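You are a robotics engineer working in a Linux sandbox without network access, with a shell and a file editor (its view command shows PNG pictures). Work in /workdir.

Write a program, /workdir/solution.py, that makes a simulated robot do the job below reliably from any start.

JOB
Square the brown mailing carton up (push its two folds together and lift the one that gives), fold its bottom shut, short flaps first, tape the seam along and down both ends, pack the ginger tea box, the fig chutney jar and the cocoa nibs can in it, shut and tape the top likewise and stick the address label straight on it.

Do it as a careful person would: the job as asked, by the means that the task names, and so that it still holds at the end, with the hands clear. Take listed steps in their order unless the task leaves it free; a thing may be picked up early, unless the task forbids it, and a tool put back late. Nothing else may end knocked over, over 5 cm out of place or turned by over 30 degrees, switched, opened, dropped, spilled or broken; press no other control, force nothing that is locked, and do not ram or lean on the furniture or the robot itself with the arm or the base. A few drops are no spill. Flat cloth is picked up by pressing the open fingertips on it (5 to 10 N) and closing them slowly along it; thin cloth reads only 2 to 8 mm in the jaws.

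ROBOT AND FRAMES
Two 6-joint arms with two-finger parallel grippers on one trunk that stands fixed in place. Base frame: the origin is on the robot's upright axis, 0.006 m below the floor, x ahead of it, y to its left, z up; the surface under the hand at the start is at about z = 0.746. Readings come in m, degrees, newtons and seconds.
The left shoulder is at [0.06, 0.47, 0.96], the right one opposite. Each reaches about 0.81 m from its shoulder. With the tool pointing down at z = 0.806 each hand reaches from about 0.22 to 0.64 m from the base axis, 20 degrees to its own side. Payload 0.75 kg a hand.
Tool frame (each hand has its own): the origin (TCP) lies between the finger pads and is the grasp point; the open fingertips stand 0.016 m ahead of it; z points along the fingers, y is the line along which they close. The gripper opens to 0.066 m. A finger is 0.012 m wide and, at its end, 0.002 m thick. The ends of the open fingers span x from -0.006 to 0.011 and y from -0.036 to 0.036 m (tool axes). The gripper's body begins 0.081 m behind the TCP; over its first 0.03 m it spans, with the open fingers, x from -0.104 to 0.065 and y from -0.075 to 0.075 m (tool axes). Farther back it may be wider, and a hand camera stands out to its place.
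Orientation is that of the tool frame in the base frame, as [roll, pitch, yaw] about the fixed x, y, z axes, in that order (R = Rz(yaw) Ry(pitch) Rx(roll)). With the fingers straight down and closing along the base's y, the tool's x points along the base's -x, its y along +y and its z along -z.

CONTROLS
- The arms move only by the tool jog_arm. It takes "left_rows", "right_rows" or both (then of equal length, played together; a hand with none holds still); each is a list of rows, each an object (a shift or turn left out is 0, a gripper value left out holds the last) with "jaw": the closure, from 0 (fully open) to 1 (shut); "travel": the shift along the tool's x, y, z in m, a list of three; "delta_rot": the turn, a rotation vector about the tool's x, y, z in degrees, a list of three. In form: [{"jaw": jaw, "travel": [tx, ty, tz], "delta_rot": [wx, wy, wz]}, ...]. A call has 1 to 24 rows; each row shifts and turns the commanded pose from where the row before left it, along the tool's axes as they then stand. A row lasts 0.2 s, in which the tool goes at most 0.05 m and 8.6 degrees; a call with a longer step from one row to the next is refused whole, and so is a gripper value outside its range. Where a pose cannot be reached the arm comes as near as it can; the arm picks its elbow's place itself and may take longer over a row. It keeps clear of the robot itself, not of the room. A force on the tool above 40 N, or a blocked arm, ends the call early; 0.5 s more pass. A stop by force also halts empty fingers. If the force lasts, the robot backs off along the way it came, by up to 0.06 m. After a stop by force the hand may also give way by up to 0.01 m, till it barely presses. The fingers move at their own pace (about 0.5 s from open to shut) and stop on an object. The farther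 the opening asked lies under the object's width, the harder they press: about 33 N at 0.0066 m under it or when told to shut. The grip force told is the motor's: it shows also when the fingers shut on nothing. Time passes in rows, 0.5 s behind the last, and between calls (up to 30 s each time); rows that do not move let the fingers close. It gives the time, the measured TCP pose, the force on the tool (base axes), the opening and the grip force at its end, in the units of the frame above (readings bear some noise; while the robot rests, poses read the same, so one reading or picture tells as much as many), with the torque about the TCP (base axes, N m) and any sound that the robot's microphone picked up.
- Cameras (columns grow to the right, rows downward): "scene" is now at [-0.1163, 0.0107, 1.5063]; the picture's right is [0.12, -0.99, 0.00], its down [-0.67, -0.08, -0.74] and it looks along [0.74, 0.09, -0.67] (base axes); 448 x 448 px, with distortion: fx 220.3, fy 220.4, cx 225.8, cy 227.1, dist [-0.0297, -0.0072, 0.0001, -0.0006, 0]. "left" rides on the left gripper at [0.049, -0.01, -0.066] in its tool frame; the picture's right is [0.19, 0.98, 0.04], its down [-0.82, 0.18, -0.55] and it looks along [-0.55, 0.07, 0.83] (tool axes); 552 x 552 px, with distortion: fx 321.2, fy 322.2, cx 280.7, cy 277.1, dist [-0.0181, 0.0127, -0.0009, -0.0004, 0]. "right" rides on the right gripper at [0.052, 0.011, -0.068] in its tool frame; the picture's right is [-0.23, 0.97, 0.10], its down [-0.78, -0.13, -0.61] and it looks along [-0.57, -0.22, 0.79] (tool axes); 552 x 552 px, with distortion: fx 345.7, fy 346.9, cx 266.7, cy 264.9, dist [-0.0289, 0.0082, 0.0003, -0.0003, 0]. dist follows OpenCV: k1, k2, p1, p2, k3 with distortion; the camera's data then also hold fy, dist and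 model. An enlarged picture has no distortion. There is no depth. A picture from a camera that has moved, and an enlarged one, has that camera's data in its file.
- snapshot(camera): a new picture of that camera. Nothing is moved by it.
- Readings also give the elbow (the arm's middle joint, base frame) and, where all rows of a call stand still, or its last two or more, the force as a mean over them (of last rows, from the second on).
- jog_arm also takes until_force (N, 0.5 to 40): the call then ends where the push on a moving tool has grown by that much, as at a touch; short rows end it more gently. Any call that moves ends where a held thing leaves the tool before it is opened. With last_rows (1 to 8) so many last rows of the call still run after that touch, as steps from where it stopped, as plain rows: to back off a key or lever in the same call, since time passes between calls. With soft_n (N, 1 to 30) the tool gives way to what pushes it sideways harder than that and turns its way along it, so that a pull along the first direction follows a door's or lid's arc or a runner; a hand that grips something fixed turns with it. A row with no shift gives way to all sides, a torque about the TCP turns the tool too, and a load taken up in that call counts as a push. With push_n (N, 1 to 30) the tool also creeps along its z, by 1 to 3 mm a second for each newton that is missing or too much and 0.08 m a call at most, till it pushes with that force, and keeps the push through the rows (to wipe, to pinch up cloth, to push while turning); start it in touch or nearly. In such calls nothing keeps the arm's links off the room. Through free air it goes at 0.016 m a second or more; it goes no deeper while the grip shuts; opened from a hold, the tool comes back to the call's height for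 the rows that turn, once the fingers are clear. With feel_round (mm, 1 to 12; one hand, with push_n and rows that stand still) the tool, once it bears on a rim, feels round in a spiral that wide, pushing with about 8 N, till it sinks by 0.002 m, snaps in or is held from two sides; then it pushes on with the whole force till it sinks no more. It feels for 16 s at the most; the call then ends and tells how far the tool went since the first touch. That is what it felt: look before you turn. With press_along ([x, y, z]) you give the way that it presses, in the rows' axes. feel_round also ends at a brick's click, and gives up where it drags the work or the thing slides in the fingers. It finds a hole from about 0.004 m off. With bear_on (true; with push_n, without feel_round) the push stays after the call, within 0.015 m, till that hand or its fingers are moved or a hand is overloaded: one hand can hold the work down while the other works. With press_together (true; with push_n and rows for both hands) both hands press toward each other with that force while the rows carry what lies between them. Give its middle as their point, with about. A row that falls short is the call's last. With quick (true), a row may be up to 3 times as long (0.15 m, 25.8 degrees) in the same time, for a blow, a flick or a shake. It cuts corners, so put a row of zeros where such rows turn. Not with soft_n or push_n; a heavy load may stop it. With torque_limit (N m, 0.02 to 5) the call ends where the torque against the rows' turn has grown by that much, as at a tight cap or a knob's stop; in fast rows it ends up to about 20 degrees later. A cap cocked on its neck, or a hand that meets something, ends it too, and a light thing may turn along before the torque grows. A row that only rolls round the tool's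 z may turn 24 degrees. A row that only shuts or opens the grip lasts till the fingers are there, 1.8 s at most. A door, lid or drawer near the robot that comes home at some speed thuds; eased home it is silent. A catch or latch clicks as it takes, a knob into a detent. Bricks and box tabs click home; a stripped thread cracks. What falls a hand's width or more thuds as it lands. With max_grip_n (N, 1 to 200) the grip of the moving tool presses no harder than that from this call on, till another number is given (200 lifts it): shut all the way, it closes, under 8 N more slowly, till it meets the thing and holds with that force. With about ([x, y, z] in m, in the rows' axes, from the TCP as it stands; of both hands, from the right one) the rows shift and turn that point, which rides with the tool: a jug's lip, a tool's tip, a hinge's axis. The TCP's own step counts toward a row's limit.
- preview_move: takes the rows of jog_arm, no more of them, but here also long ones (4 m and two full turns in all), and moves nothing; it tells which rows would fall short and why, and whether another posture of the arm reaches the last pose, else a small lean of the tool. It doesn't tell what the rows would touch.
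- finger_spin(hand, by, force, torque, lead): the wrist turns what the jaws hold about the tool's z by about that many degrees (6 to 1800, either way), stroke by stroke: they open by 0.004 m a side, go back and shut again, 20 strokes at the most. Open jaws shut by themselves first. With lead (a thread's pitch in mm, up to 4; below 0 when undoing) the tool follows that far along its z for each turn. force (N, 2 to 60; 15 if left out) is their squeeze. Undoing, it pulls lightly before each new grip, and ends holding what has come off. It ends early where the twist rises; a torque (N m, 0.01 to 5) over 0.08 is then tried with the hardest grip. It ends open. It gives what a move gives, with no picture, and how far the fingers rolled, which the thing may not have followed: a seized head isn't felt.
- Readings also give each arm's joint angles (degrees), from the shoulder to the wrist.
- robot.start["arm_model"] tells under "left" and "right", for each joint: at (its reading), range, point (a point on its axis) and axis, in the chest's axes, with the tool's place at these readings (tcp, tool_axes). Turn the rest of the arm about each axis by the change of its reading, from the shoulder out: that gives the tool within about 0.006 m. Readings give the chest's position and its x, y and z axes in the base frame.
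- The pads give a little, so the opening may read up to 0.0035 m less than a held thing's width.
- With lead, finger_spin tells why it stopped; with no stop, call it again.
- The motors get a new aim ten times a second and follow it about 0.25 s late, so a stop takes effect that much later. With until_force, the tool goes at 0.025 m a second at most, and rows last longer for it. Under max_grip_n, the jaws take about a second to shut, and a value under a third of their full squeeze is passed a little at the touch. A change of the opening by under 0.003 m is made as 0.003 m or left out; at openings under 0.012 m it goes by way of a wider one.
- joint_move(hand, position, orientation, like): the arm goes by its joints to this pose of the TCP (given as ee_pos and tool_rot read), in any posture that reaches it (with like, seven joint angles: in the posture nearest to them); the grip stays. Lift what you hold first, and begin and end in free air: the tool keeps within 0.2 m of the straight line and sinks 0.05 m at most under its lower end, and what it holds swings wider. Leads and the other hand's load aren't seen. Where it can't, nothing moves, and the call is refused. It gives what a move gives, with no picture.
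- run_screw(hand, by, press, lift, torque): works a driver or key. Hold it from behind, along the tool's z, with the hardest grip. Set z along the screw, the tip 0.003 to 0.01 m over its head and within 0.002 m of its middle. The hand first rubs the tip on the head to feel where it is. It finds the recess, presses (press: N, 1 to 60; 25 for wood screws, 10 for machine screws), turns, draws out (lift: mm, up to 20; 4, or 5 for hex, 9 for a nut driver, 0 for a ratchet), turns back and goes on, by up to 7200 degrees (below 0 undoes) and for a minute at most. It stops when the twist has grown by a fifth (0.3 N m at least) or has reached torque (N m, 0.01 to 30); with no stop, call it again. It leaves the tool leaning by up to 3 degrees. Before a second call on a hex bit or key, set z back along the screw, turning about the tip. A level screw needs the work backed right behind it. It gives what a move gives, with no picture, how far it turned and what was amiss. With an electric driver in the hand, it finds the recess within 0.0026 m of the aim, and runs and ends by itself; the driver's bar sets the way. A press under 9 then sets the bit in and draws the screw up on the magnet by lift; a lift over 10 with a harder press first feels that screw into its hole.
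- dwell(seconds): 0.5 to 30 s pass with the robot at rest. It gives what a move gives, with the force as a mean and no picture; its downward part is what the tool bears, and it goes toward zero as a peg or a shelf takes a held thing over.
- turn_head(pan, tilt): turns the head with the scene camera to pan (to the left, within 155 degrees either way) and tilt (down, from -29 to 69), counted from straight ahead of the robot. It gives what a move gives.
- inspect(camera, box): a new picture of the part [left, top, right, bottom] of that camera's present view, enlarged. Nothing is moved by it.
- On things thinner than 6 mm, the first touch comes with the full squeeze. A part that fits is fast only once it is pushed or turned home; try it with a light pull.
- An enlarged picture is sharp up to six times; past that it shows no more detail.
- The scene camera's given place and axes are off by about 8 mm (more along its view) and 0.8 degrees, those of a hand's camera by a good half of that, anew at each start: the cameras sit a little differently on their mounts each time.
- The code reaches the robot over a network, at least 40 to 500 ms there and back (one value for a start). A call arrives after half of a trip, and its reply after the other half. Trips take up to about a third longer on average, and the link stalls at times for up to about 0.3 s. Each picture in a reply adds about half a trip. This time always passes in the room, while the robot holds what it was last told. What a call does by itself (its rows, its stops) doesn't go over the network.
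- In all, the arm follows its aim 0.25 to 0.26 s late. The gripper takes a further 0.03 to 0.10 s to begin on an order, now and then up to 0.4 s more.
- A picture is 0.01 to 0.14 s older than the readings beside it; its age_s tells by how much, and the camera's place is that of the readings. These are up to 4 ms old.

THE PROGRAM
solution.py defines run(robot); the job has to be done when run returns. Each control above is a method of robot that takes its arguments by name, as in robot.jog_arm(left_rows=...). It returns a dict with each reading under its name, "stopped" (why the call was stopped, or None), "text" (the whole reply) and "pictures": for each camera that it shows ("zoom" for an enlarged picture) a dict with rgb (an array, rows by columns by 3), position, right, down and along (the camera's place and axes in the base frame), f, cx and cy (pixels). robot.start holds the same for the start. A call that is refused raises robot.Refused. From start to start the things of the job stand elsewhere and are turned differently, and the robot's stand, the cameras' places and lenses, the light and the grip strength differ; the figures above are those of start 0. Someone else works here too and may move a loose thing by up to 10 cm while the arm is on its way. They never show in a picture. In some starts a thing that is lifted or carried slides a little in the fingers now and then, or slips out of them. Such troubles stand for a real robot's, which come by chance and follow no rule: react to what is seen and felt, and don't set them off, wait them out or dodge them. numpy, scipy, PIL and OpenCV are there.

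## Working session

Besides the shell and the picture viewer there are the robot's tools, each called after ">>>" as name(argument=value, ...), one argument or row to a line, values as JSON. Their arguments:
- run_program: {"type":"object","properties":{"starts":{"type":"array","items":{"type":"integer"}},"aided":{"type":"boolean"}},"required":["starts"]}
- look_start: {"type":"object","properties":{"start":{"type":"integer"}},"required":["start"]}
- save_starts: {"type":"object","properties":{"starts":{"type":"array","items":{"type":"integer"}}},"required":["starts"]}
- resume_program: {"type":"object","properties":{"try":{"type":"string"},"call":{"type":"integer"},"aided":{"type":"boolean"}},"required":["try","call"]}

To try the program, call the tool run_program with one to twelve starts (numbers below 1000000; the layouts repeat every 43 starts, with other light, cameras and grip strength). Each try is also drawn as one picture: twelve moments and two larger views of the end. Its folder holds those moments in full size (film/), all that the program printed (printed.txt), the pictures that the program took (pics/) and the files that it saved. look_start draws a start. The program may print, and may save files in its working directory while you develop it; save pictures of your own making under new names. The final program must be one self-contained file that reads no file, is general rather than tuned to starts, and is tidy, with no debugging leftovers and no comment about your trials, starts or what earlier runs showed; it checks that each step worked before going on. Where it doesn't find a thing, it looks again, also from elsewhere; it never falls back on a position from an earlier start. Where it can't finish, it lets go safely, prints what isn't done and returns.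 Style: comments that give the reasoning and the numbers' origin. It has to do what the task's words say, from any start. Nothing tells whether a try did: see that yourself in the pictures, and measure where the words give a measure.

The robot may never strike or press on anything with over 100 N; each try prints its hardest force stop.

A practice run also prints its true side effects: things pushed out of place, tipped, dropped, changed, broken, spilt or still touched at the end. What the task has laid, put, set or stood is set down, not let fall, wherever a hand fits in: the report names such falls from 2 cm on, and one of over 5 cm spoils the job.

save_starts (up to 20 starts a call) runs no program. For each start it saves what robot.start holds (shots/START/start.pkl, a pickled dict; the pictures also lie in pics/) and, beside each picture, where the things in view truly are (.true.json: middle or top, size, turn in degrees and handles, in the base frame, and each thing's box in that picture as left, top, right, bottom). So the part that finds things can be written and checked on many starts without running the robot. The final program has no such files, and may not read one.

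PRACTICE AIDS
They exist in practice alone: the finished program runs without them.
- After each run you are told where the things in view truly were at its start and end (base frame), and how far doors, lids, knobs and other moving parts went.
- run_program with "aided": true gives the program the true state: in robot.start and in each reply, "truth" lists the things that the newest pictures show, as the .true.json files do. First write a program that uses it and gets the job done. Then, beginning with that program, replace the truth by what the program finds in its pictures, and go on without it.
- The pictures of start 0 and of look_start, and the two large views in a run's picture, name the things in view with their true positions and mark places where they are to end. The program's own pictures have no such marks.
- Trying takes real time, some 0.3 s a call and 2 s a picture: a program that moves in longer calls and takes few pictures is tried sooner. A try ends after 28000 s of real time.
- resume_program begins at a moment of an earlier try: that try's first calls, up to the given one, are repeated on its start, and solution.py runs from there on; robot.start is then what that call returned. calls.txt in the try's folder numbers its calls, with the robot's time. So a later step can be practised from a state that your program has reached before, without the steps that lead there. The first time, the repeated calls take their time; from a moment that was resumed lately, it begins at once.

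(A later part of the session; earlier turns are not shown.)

View /tmp/m.png

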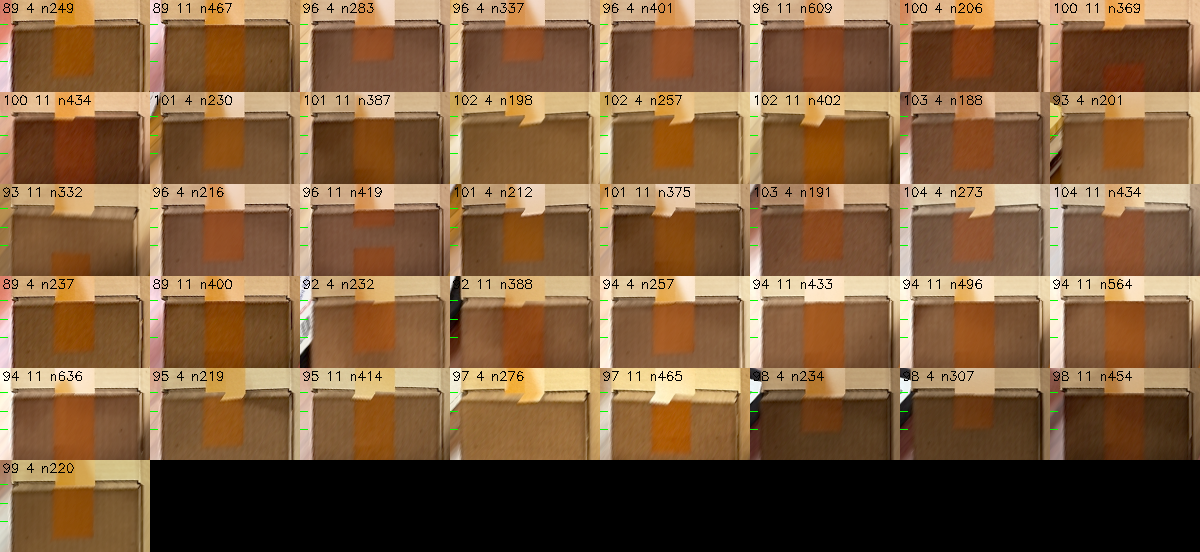

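```bash
cd /workdir; wc -l src/*.py; cat src/9_job.py
```

```text
   144 src/1_geometry.py
   344 src/2_arms.py
   167 src/3_pictures.py
   194 src/4_things.py
   118 src/5_calibration.py
   179 src/6_scene.py
   272 src/7_ways.py
   159 src/8_plan.py
   501 src/9_job.py
  2078 total
# ----------------------------------------------------------------------------------- the job

class Job:
    """The steps. Each checks what it has done, and can be begun again after a Trouble."""

    def __init__(self, robot):
        self.rig = Rig(robot)
        self.scene = Scene(self.rig)
        self.left, self.right = self.rig.arms
        self.work = None        # the spot where the carton is to stand
        self.attempt = 0        # at the present step
        self.gun_home = None    # where the tape gun belongs
        self.grasp = SAGGED     # the hand's pose in the gun's frame
        self.notches = 0        # by how many the gun presses harder than planned
        self.pinch = None       # how the hand holds the label
        self.way_back = None    # down to where the thing in the hand came from

    def stages(self):
        return [('find the things', self.scene.survey),
                ('square the carton up', self.square_up), ('stand it up', self.stand_up),
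                ('fold the bottom shut', self.fold), ('tape the bottom', self.tape),
                ('lay the carton down', self.lay_down), ('set it upright', self.set_upright),
                *[(f'pack the {name}', self.pack) for name in PACKING],
                ('fold the top shut', self.fold), ('tape the top', self.tape), ('stick the label on', self.label)]

    def persist(self, step, tries=4):
        for attempt in range(tries):
            try:
                self.attempt = attempt
                return step()
            except Trouble as trouble:
                if attempt == tries - 1:
                    raise
                print(f'Trying again, as {trouble}.')
                self.let_go()

    def let_go(self):
        """Backs the hands off, puts what they hold back where it came from (except the label), and parks them."""
        for arm in self.rig.arms[::-1]:
            with contextlib.suppress(Trouble):
                self.rig.go(arm, arm.pose, above(arm.pose @ Pose(-.02 * Z), .04), step=.01)
                arm.anchored = False
                for _ in range(5):
                    if arm.clearance(arm.q, self.scene.blocks())[0] < .01:
                        self.rig.go(arm, above(arm.aim @ Pose(-.008 * Z), .02), step=.01)
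        for arm in self.rig.arms:
            for _ in range(3):
                with contextlib.suppress(Trouble):
                    if arm.weight and arm.width > .003:
                        self.put_down(arm, *self.way_back)
                    elif arm.weight:
                        arm.hold()
                    self.scene.park(arm)
                    break

    def enter(self, arm, ways, width=None, touched=(), enough=AMPLE):
        """Chooses one of the ways, which may touch the things `touched`, and goes to its start."""
        choice = arm.choose(ways, BODY + self.scene.blocks(*touched), enough=enough, width=width)
        if choice.margin < -.004:
            raise Trouble(f'the {arm.side} hand has no room or no reach for its way')
        self.scene.travel(arm, choice.path[0], width)
        return choice.way

    def enter_carton(self, arm, ways, width=None, enough=AMPLE):
        return self.enter(arm, self.scene.carton.pose @ ways, width, [self.scene.carton], enough)

    def hover(self, arm, thing, ways):
        """Goes to the start of one of the ways (in a thing's frame) and has another look, as someone
        may have moved the thing meanwhile. Gives the way that it has chosen."""
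        for _ in range(4):
            planned = thing.pose
            way = self.enter(arm, planned @ ways, WIDE, [thing], .01)
            self.scene.find(thing, arm)
            if apart(planned, thing.pose) < .015:
                return planned.inverse() @ way
        raise Trouble(f'the {thing.name} does not stay in one place')

    def pick(self, arm, good, grasps):
        way = self.hover(arm, good, descents(grasps))
        grasp, way, half = as_held(good, way[-1]), good.pose @ way, good.blocks()[0][1]
        self.rig.go(arm, *way[1:], step=.012)
        self.grip(arm, good, good.seen.width, 12)
        balls = np.array([(x, 0, z, half[1]) for x in (half[1] - half[0], half[0] - half[1]) for z in (.02, .04)])
        arm.hold(carried(balls, grasp), 1)
        self.way_back = good, [way]
        self.rig.go(arm, *way[1::-1], step=.015)
        return grasp

    def grip(self, arm, thing, width, force):
        self.rig.jaws(arm, 0, force)
        if not .7 * width < arm.width < 1.2 * width:
            self.rig.jaws(arm, WIDE)
            raise Trouble(f'the jaws did not close on the {thing.name}')

    def put_down(self, arm, thing, ways, gap=.03, into=None):
        """Sets what the hand holds down along one of the ways, with a light push so that it does
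        not fall, opens by `gap` and comes back. Gives the hand's pose down there."""
        way = self.enter(arm, ways, touched=[thing, into], enough=.008)
        if into:
            self.make_sure()
        self.rig.go(arm, *way[1:-1], way[-1].shifted(ZERO, -Z * (1 + arm.weight)), step=.009)
        if arm.width < .01:
            raise Trouble(f'the {thing.name} has slipped out of the hand')
        self.rig.jaws(arm, arm.width + gap)
        arm.hold()
        self.rig.go(arm, above(way[-1], .02), *[pose for pose in way[::-1] if pose.p[2] > way[-1].p[2] + .05], step=.015)
        return way[-1]

    def bring(self, good, keep_clear=NOTHING, waiting=()):
        """Takes an article to a free place outside the balls `keep_clear`. If it is hemmed in, it
        has to wait till its nearest neighbour is gone."""
        def ways(grasp):
            return [place @ descents([grasp])[0] for place in places]

        def distance(other):
            return 1 if other in (good, *waiting) else norm(other.pose.p - good.pose.p)

        places = places_for(self.scene, good, keep_clear, self.work.pose)
        blocks, plans = BODY + self.scene.blocks(good), [(-1, None, None)]
        for arm, tilt in itertools.product(self.rig.arms, (0, 18, 32)):
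            grasps = goods_grasps(good, tilt)
            pick = arm.choose(good.pose @ descents(grasps), blocks, width=WIDE, enough=.01)
            if pick.margin > 0 and places:
                options = ways(as_held(good, good.pose.inverse() @ pick.way[-1]))
                put = arm.choose(options, blocks, enough=.008, width=WIDE)
                plans.append((min(pick.margin, put.margin, .008) - 1e-5 * options.index(put.way), arm, grasps))
        margin, arm, grasps = max(plans, key=lambda plan: plan[0])
        neighbour = min(self.scene.goods, key=distance)
        if margin < .002 and distance(neighbour) < .12:
            self.bring(neighbour, np.vstack([keep_clear, (*good.pose.p, .09)]), (good, *waiting))
            return self.bring(good, keep_clear, waiting)
        if arm is None:
            raise Trouble(f'no hand can take the {good.name}')
        self.scene.park(self.rig.other(arm))
        grasp = self.pick(arm, good, grasps)
        good.seen.pose = self.put_down(arm, good, ways(grasp)) @ grasp.inverse()
        self.scene.find(good, arm)

    def clear(self, balls):
        """Moves the loose things that are among the balls."""
        scene = self.scene
        if in_way(scene.gun, balls):
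            place = place_for_gun(scene, balls)
            self.take_gun()
            self.lay_gun(place)
        for good in sorted(scene.goods, key=lambda good: -good.pose.p[1]):
            if in_way(good, balls):
                self.bring(good, balls)

    def drag(self, goal, force):
        """Slides the flat carton, with a hand near each fold. If the left one does not reach it
        yet, the right one, which cannot turn it alone, brings the left fold to its place."""
        scene, here, end = self.scene, self.scene.carton.pose, goal
        ways = {self.left: dragging(.03 - END, ((0, 20), (20, 35))), self.right: dragging(.17) + dragging(.12)}
        if self.left.choose(here @ ways[self.left], BODY + scene.blocks(scene.carton), width=0).margin < 0:
            ways = {self.right: dragging(.05 - END) + dragging(0) + dragging(SIDE)}
            end = here.shifted(goal @ (-END * X) - here @ (-END * X))
            scene.park(self.left)
        hands = {arm: here.inverse() @ self.enter_carton(arm, options, 0, .008)[1] for arm, options in ways.items()}
        if self.unmoved():
            self.rig.trace({arm: [here @ above(pose, .015), here @ pose] for arm, pose in hands.items()}, .012)
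            pull = 3 * unit(end.p - here.p) - force * Z
            self.rig.trace({arm: [(spot @ pose).shifted(ZERO, pull) for spot in here.toward(end, (.1, .4, .7, 1))]
                            + [end @ pose, end @ above(pose, .09)] for arm, pose in hands.items()}, .012)
            scene.carton.seen.pose = goal
        if self.left not in hands:
            scene.park(self.right)
        scene.find(scene.carton)

    def unmoved(self, slack=.012):
        """Another look at the carton when the hands have come: someone may have moved it meanwhile."""
        before = self.scene.carton.seen
        if self.scene.spot(self.scene.carton) and apart(before.pose, self.scene.carton.pose) > slack:
            return False
        self.scene.carton.seen = before     # that view was the freer one
        return True

    def make_sure(self):
        """The same for the opened carton; the hands hide more of it, so small differences mean nothing."""
        if not self.unmoved(.03):
            raise Trouble('the carton has been moved')

    def raised(self):
        return getattr(self.scene.carton.seen, 'skew', FLAT)

    def make_room(self):
        """Clears the way and slides the flat carton till it can be opened. Ends with the hands
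        over its folds, and gives their ways."""
        scene = self.scene
        self.work = self.work or working_spot(scene)
        for count in range(7):
            # Once it is partly raised, sliding would press it flat again.
            spot = opening_spot(scene, .005 + .002 * count + .0005 * (self.raised() - FLAT))
            self.clear(np.vstack([spot.balls, self.work.balls]))
            if spot.pose is not scene.carton.pose:
                self.drag(spot.pose, min(7 + count, 11))
                continue
            ways = [self.enter_carton(arm, [way], WIDE) for arm, way in zip(self.rig.arms, opening())]
            if self.unmoved():
                return ways
        raise Trouble('the carton does not come to where it can be opened')

    def expect(self, state):
        """Checks that the carton has come into a new state. Away from where the hands have left it,
        other edges may mimic that state, so there the old one has to fit worse."""
        scene = self.scene
        seen = scene.sight(state)
        if seen.quality > SURE and apart(seen.pose, state.pose) < .04:
            scene.carton, state.seen = state, seen
            return
        if state.model is scene.carton.model or scene.sight(scene.carton).quality < max(seen.quality, FAINT):
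            scene.carton = state
        scene.find(scene.carton)
        if scene.carton is not state:
            raise Trouble('the carton has stayed as it was')

    def lying(self, pose, near):
        return Thing('carton', lying_carton, lying_room, pose, 20, skew=(70, 105), near=(near, near))

    def standing(self, pose, rim, **folds):
        folds = folds or dict.fromkeys(('left', 'right', 'near', 'far'), (-15, 15))
        return Thing('carton', standing_carton, standing_room, pose, 20, rim=(rim, rim), skew=(72, 102), **folds)

    def square_up(self):
        rig, scene = self.rig, self.scene
        scene.find(scene.carton)
        ways = self.make_room()
        frame, hands = scene.carton.pose, functools.partial(raising, tilt=(33, 25, 40)[self.attempt % 3])
        start = max(FLAT, self.raised() - 1.5)
        scene.carton.sizes['skew'] = FLAT, 95     # should it slip, it stays partly raised
        rig.both(frame @ [hands(start, gap=.008)], step=.01)
        # The left hand gives way a little, so that its joints' friction helps it to hold.
        touch, frame = frame @ Pose(X * .004), frame @ Pose(X * -.002)
        rig.both([touch @ hands(start, 3), frame @ hands(start, SQUEEZE)], step=.003)
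        rig.both(frame @ [hands(angle, SQUEEZE) for angle in (2.3, 3, 4, 5, 6, 8, *np.linspace(10, 102.5, 38)) if angle > start])
        rig.go(self.left, *ways[0][-2:])
        # Card springs back by some 45 degrees, so it is bent past square by as much.
        rig.go(self.right, *[frame @ hands(angle, SQUEEZE)[1] for angle in np.linspace(105, 134, 12)])
        rig.call('dwell', seconds=4)
        back = [frame @ hands(angle)[1].shifted(X * WIDTH * (cos(125) - cos(134))) for angle in range(125, 80, -5)]
        rig.go(self.right, *back, back[-1].shifted(frame.R @ (.05, 0, .06)))
        self.expect(self.lying(frame @ Pose(X * .015), -TUBE))

    def roll(self, roll, result):
        """Takes the carton between the hands, rolls it over and sets it down as the Thing `result`."""
        rig, scene = self.rig, self.scene
        before, after, angle = roll
        seen = scene.carton.seen
        lean = X * cos(seen.skew) * (before.p[2] if scene.carton.model is lying_carton else before.p[1])
        ways = rolling(seen.pose @ before.shifted(lean), result.pose @ after, angle)
        pairs = [*zip(*[self.enter(*choice, [scene.carton]) for choice in zip(rig.arms, ways, (WIDE, 0))])]
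        self.make_sure()
        rig.both(pairs[1:2])
        rig.both(pairs[2:3], step=.005)
        rig.both(pairs[3:-3], step=.015)
        rig.both(pairs[-3:-1], step=.007)
        rig.both(pairs[-1:])
        self.expect(result)

    def stand_up(self):
        self.roll(STAND_UP, self.standing(self.work.pose, BOTTOM_UP))

    def lay_down(self):
        self.roll(LAY_DOWN, self.lying(self.work.pose @ ON_ITS_SIDE, -WALL / 2))

    def set_upright(self):
        self.roll(SET_UPRIGHT, self.standing(self.work.pose, UPRIGHT))

    def settle(self, slack):
        """Slides the standing carton back to its spot if it has strayed, which also squares it."""
        seen = self.scene.carton.seen
        if apart(seen.pose, self.work.pose) > slack or abs(seen.skew - 90) > 6:
            result, axis = copy.deepcopy(self.scene.carton), Pose(Z * (seen.rim - .028))
            result.seen.pose = self.work.pose
            self.roll((axis, axis, 0), result)

    def see_flaps(self):
        scene = self.scene
        scene.carton = self.standing(scene.carton.pose, scene.carton.seen.rim, near=(-15, 90), far=(-15, 90))
        scene.find(scene.carton)
        return scene.carton.seen

    def fold_three(self, frame, rim):
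        """Both short flaps at once, so that their pushes cancel. The right hand then wedges them
        down while the left one folds the near flap, which locks them."""
        rig, left, right = self.rig, self.left, self.right
        folder, _ = (frame.R.T @ self.enter_carton(arm, ways, WIDE, .01)[0].R for arm, ways in zip(rig.arms, folding(rim)))
        self.make_sure()
        rig.both(zip(*frame @ [sweeping(short_flap, rim, -1, folder), sweeping(short_flap, rim, 1, WEDGE)]))
        rig.go(right, *frame @ [wedging(rim, -.001, (-2, 0, -1.5)), wedging(rim, .016, -2.5 * Z)], step=.004)
        off = short_flap(rim, -1, folder, 60, .02)
        rig.go(left, *frame @ [short_flap(rim, -1, folder, 80), off], step=.01)
        rig.go(left, *frame @ [off.shifted((-.04, 0, .06)), *sweeping(long_flap, rim, -1, folder)], width=0)
        rig.jaws(right, .04)
        rig.go(right, *frame @ [wedging(rim, -.095), wedging(rim, -.11).shifted(.06 * X)])
        rig.go(left, *frame @ closing(long_flap, rim, -1, folder)[::-1])

    def fold_far_flap(self, frame, rim):
        """It takes some 5 N, more than friction holds the carton with, so the right hand backs it."""
        rig, left, right = self.rig, self.left, self.right
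        far, near = (self.enter_carton(*choice, .01) for choice in zip(rig.arms, folding(rim)[2:], (0, WIDE)))
        flap = long_flap, rim, 1, frame.R.T @ far[0].R
        rig.go(right, *near[1:])
        rig.jaws(right, BACKING_JAWS, 12)
        rig.go(left, *frame @ (sweeping(*flap) + closing(*flap)[::-1]))
        rig.go(left, left.aim.shifted(frame.R @ (-.08, 0, .02)))
        rig.jaws(right, WIDE)
        rig.go(right, *near[::-1], near[0].shifted(frame.R @ (.13, .04, .06)))

    def fold(self):
        self.see_flaps()
        self.settle(.015)
        before = self.scene.carton.seen
        if before.near < 30:
            self.fold_three(before.pose, before.rim)
        self.fold_far_flap(before.pose, before.rim)
        # Once folded, the far flap is seen edge on and may be missed; it has given way if the carton has not.
        after = self.see_flaps()
        if after.near < 30 or after.far < 30 and apart(before.pose, after.pose) > .025:
            raise Trouble('the carton has slid away from under the fingers')

    def take_gun(self):
        gun, right = self.scene.gun, self.right
        way = self.hover(right, gun, gun_ways())
        way, self.gun_home = gun.pose @ way, self.gun_home or gun.pose
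        self.rig.go(right, above(way[-1], .04), way[-1], step=.012)
        # Under the full grip it would stop somewhere short of sagging all the way.
        self.grip(right, gun, .022, 16)
        self.hold_gun(SAGGED)
        self.rig.go(right, *way[-2::-1], step=.012)
        self.rig.jaws(right, 0)

    def lay_gun(self, place):
        self.gauge_gun()
        self.put_down(self.right, self.scene.gun, place @ gun_ways(self.grasp), WIDE)
        self.scene.gun.seen.pose = place
        self.scene.find(self.scene.gun, self.right)

    def return_gun(self, place):
        gun = self.scene.gun
        if not len(self.right.load):
            self.scene.find(gun)
            if apart(gun.pose, place) < .035:
                return
            self.take_gun()
        self.lay_gun(place)
        if apart(gun.pose, place) > .035:
            raise Trouble('the tape gun is not back in its place')

    def hold_gun(self, grasp):
        self.grasp, self.way_back = grasp, (self.scene.gun, self.scene.gun.pose @ gun_ways(grasp))
        self.right.hold(carried(GUN_BALLS, grasp), 3.4, grasp.inverse() @ ROLL, grasp.inverse() @ ROLLER, .23)

    def gauge_gun(self):
        """Measures how the gun sits in the jaws, holding it so that the camera looks across them."""
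        scene, right = self.scene, self.right
        self.enter(right, [[standing((x, y, scene.table + z), yaw) @ Pose(R=turn('y', slope) @ turn('x', 90)) @ self.grasp]
                           for slope, yaw, z, y, x in lattice((112, 100), (-70, -85), (.3, .42), (-.5, -.42), (.4, .45))],
                   touched=[scene.gun])
        outline = Outline(held_gun, right.pose @ self.grasp.inverse() @ IN_JAWS, x=.03, y=.035, yaw=20, flex=6)
        seen = outline.fit([scene.zoom(outline.extent)])
        if seen.quality > .3:       # the hand hides half of it
            self.hold_gun(IN_JAWS @ seen.pose.inverse() @ right.pose)

    def press(self, run, inward):
        way = [pose.shifted(.0012 * self.notches * inward, pose.push + .4 * self.notches * inward) for pose in run]
        self.rig.go(self.right, *self.scene.carton.pose @ way, step=.005)

    def roll_tape(self, run, inward, sound='rip', anew=False):
        """Takes the gun through a run, and tells whether the tape was heard. It sticks only where the
        roller bears on it, with a rip every 20 mm or so. Failing that, presses `inward` a notch
        harder from here on: at the run's end, which lays the slack tape too, or all `anew`."""
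        for self.notches in range(self.notches, self.notches + 5):
            since = len(self.rig.sounds)
            self.press(run, inward)
            if any(word in self.rig.sounds[since:] for word in (sound, 'snap')):
                return True
            run = run if anew else run[-1:]
        return False

    def lay_strip(self):
        """Tells whether the strip has run in one piece from the right wall to down the left one."""
        rig, scene, left, right = self.rig, self.scene, self.left, self.right
        frame, rim = scene.carton.pose, scene.carton.seen.rim
        way = self.enter_carton(left, straddling(rim), WIDE)
        self.make_sure()
        rig.go(left, *way[1:], step=.008)
        options = [taping(rim, self.grasp, flattest) for flattest in (38, 40, 42)]
        ways = [frame @ sum(runs.values(), []) for runs in options]
        runs = options[ways.index(self.enter(right, ways, touched=[scene.carton, scene.gun], enough=0))]
        rig.go(right, frame @ runs['near'][1], step=.012)
        self.notches = 0
        begun = self.roll_tape(runs['right end'], -X, anew=True) and self.roll_tape(runs['right edge'], -X)
        rig.sounds = ''
        if not (begun and self.roll_tape(runs['right seam'], -Z)):
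            raise Trouble('the tape does not stick')
        # The tape holds the flaps by now, so the left hand can get out of its path.
        rig.go(left, above(left.aim, .04).shifted(frame.R @ (-.04, 0, 0)))
        rig.go(left, *self.enter_carton(left, cornering(rim), 0, .006)[1:], step=.008)
        checks, heights = zip(*[(self.roll_tape([pose], -Z), right.height) for pose in runs['left seam']])
        # The roller drops by 15 mm or more as it leaves the top.
        for pose in runs['left edge']:
            if right.height > heights[-2] - .009:
                rig.go(right, frame @ pose, step=.005)
        # The gun has up to 15 mm of play this way round, so go on till the roller is felt to bear.
        for self.notches in range(8):
            self.press(runs['left wall'][:1], X)
            if right.felt(frame.R @ X) > 2.4:
                break
        self.press(runs['left wall'][1:], X)
        whole = all(checks) and 'snap' not in rig.sounds
        whole &= self.roll_tape(runs['left end'], X) and right.height < frame.p[2] + rim - .028
        if not rig.sounds.endswith('snap'):
            self.roll_tape(runs['cut'], X, 'snap')
        rig.go(right, *frame @ runs['away'], step=.012)
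        rig.go(left, above(left.aim, .05))
        return whole

    def tape(self):
        scene = self.scene
        rim = self.see_flaps().rim
        way = scene.carton.pose @ sum(taping(rim, SAGGED).values(), [])
        self.settle(.025 if self.right.choose([way], BODY).margin > .002 else .005)
        self.take_gun()
        self.gauge_gun()
        if self.grasp.p[2] > SAGGED.p[2] + .012:
            raise Trouble('the gun has slid out to the fingertips')
        whole = self.lay_strip()
        scene.carton = Thing('carton', taped_carton, taped_room, scene.carton.pose, 20, rim=(rim, rim), skew=(82, 98))
        self.persist(functools.partial(self.return_gun, scene.gun.pose if scene.goods else self.gun_home))
        scene.find(scene.carton)
        if not whole:
            raise Trouble('the tape has not run in one piece')

    def pack(self):
        scene, right = self.scene, self.right
        good = scene.goods[0]
        grasps = packing_grasps(good)
        self.settle(.035)
        if right.choose(good.pose @ descents(grasps), BODY + scene.blocks(good), width=WIDE).margin < .002:
            self.bring(good)
        scene.park(self.left)
        grasp = self.pick(right, good, grasps)
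        self.put_down(right, good, [scene.carton.pose @ packing(good.name, grasp)], .008, scene.carton)
        scene.goods.remove(good)
        scene.find(scene.carton)

    def take_label(self):
        rig, scene, left = self.rig, self.scene, self.left

        def margin(pinch):
            return min(.008, *(left.choose(thing.pose @ ways, BODY + scene.blocks(thing), width=0).margin
                               for thing, ways in ((scene.feeder, peeling(pinch)), (scene.carton, [labelling(pinch)]))))

        scene.park(left)
        scene.find(scene.feeder)
        self.pinch = max(PINCHES, key=margin)
        way = self.enter(left, scene.feeder.pose @ peeling(self.pinch), LABEL_JAWS, [scene.feeder], .004)
        rig.go(left, *way[1:3], step=.006)
        rig.jaws(left, 0)
        rig.go(left, *way[3:], step=.005)
        left.hold(LABEL_BALLS)

    def label(self):
        rig, scene, left, right = self.rig, self.scene, self.left, self.right
        if not len(left.load):
            self.take_label()
        way, frame = self.enter_carton(left, [labelling(self.pinch)]), scene.carton.pose
        if scene.look(scene.feeder, scene.feeder.pose).quality > SURE:      # its outline includes the label
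            left.hold()
            raise Trouble('the label has stayed on the feeder')
        self.enter_carton(right, [[dabbing(.11, .09), dabbing(-.05)]], .045)
        self.make_sure()
        rig.go(left, *way[1:4], step=.004)
        rig.go(right, *frame @ [dabbing(.01, .03), dabbing(.01, .01), dabbing(.01)], step=.008)
        rig.go(left, above(way[3], .005), width=.014)
        left.hold()
        rig.go(left, *way[4:], step=.006)
        # Stroking would take the light carton along, so the label is dabbed down.
        rig.go(right, *frame @ [dabbing(x, height) for x in (.01, .03, .048, -.01, -.03, -.048) for height in (.01, 0, .01)],
               step=.008)
        for arm in (right, left):
            scene.park(arm)
        scene.find(scene.carton)
        place = scene.carton.pose @ LABEL_PLACE
        seen = scene.look(Thing('label', label, None, place, 20), place, .03, 20)
        if seen.quality < SURE or abs(seen.pose.yaw - scene.carton.pose.yaw) > 6:
            raise Trouble('the label is not to be seen straight on the carton')


def run(robot):
    job = Job(robot)
    stages = job.stages()
    try:
        while stages:
            job.persist(stages[0][1])
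            del stages[0]
        print('The carton is packed, taped and labelled.')
    except Trouble as trouble:
        job.let_go()
        print(f'Stopped, as {trouble}. Not done: {", ".join(name for name, _ in stages)}.')
```

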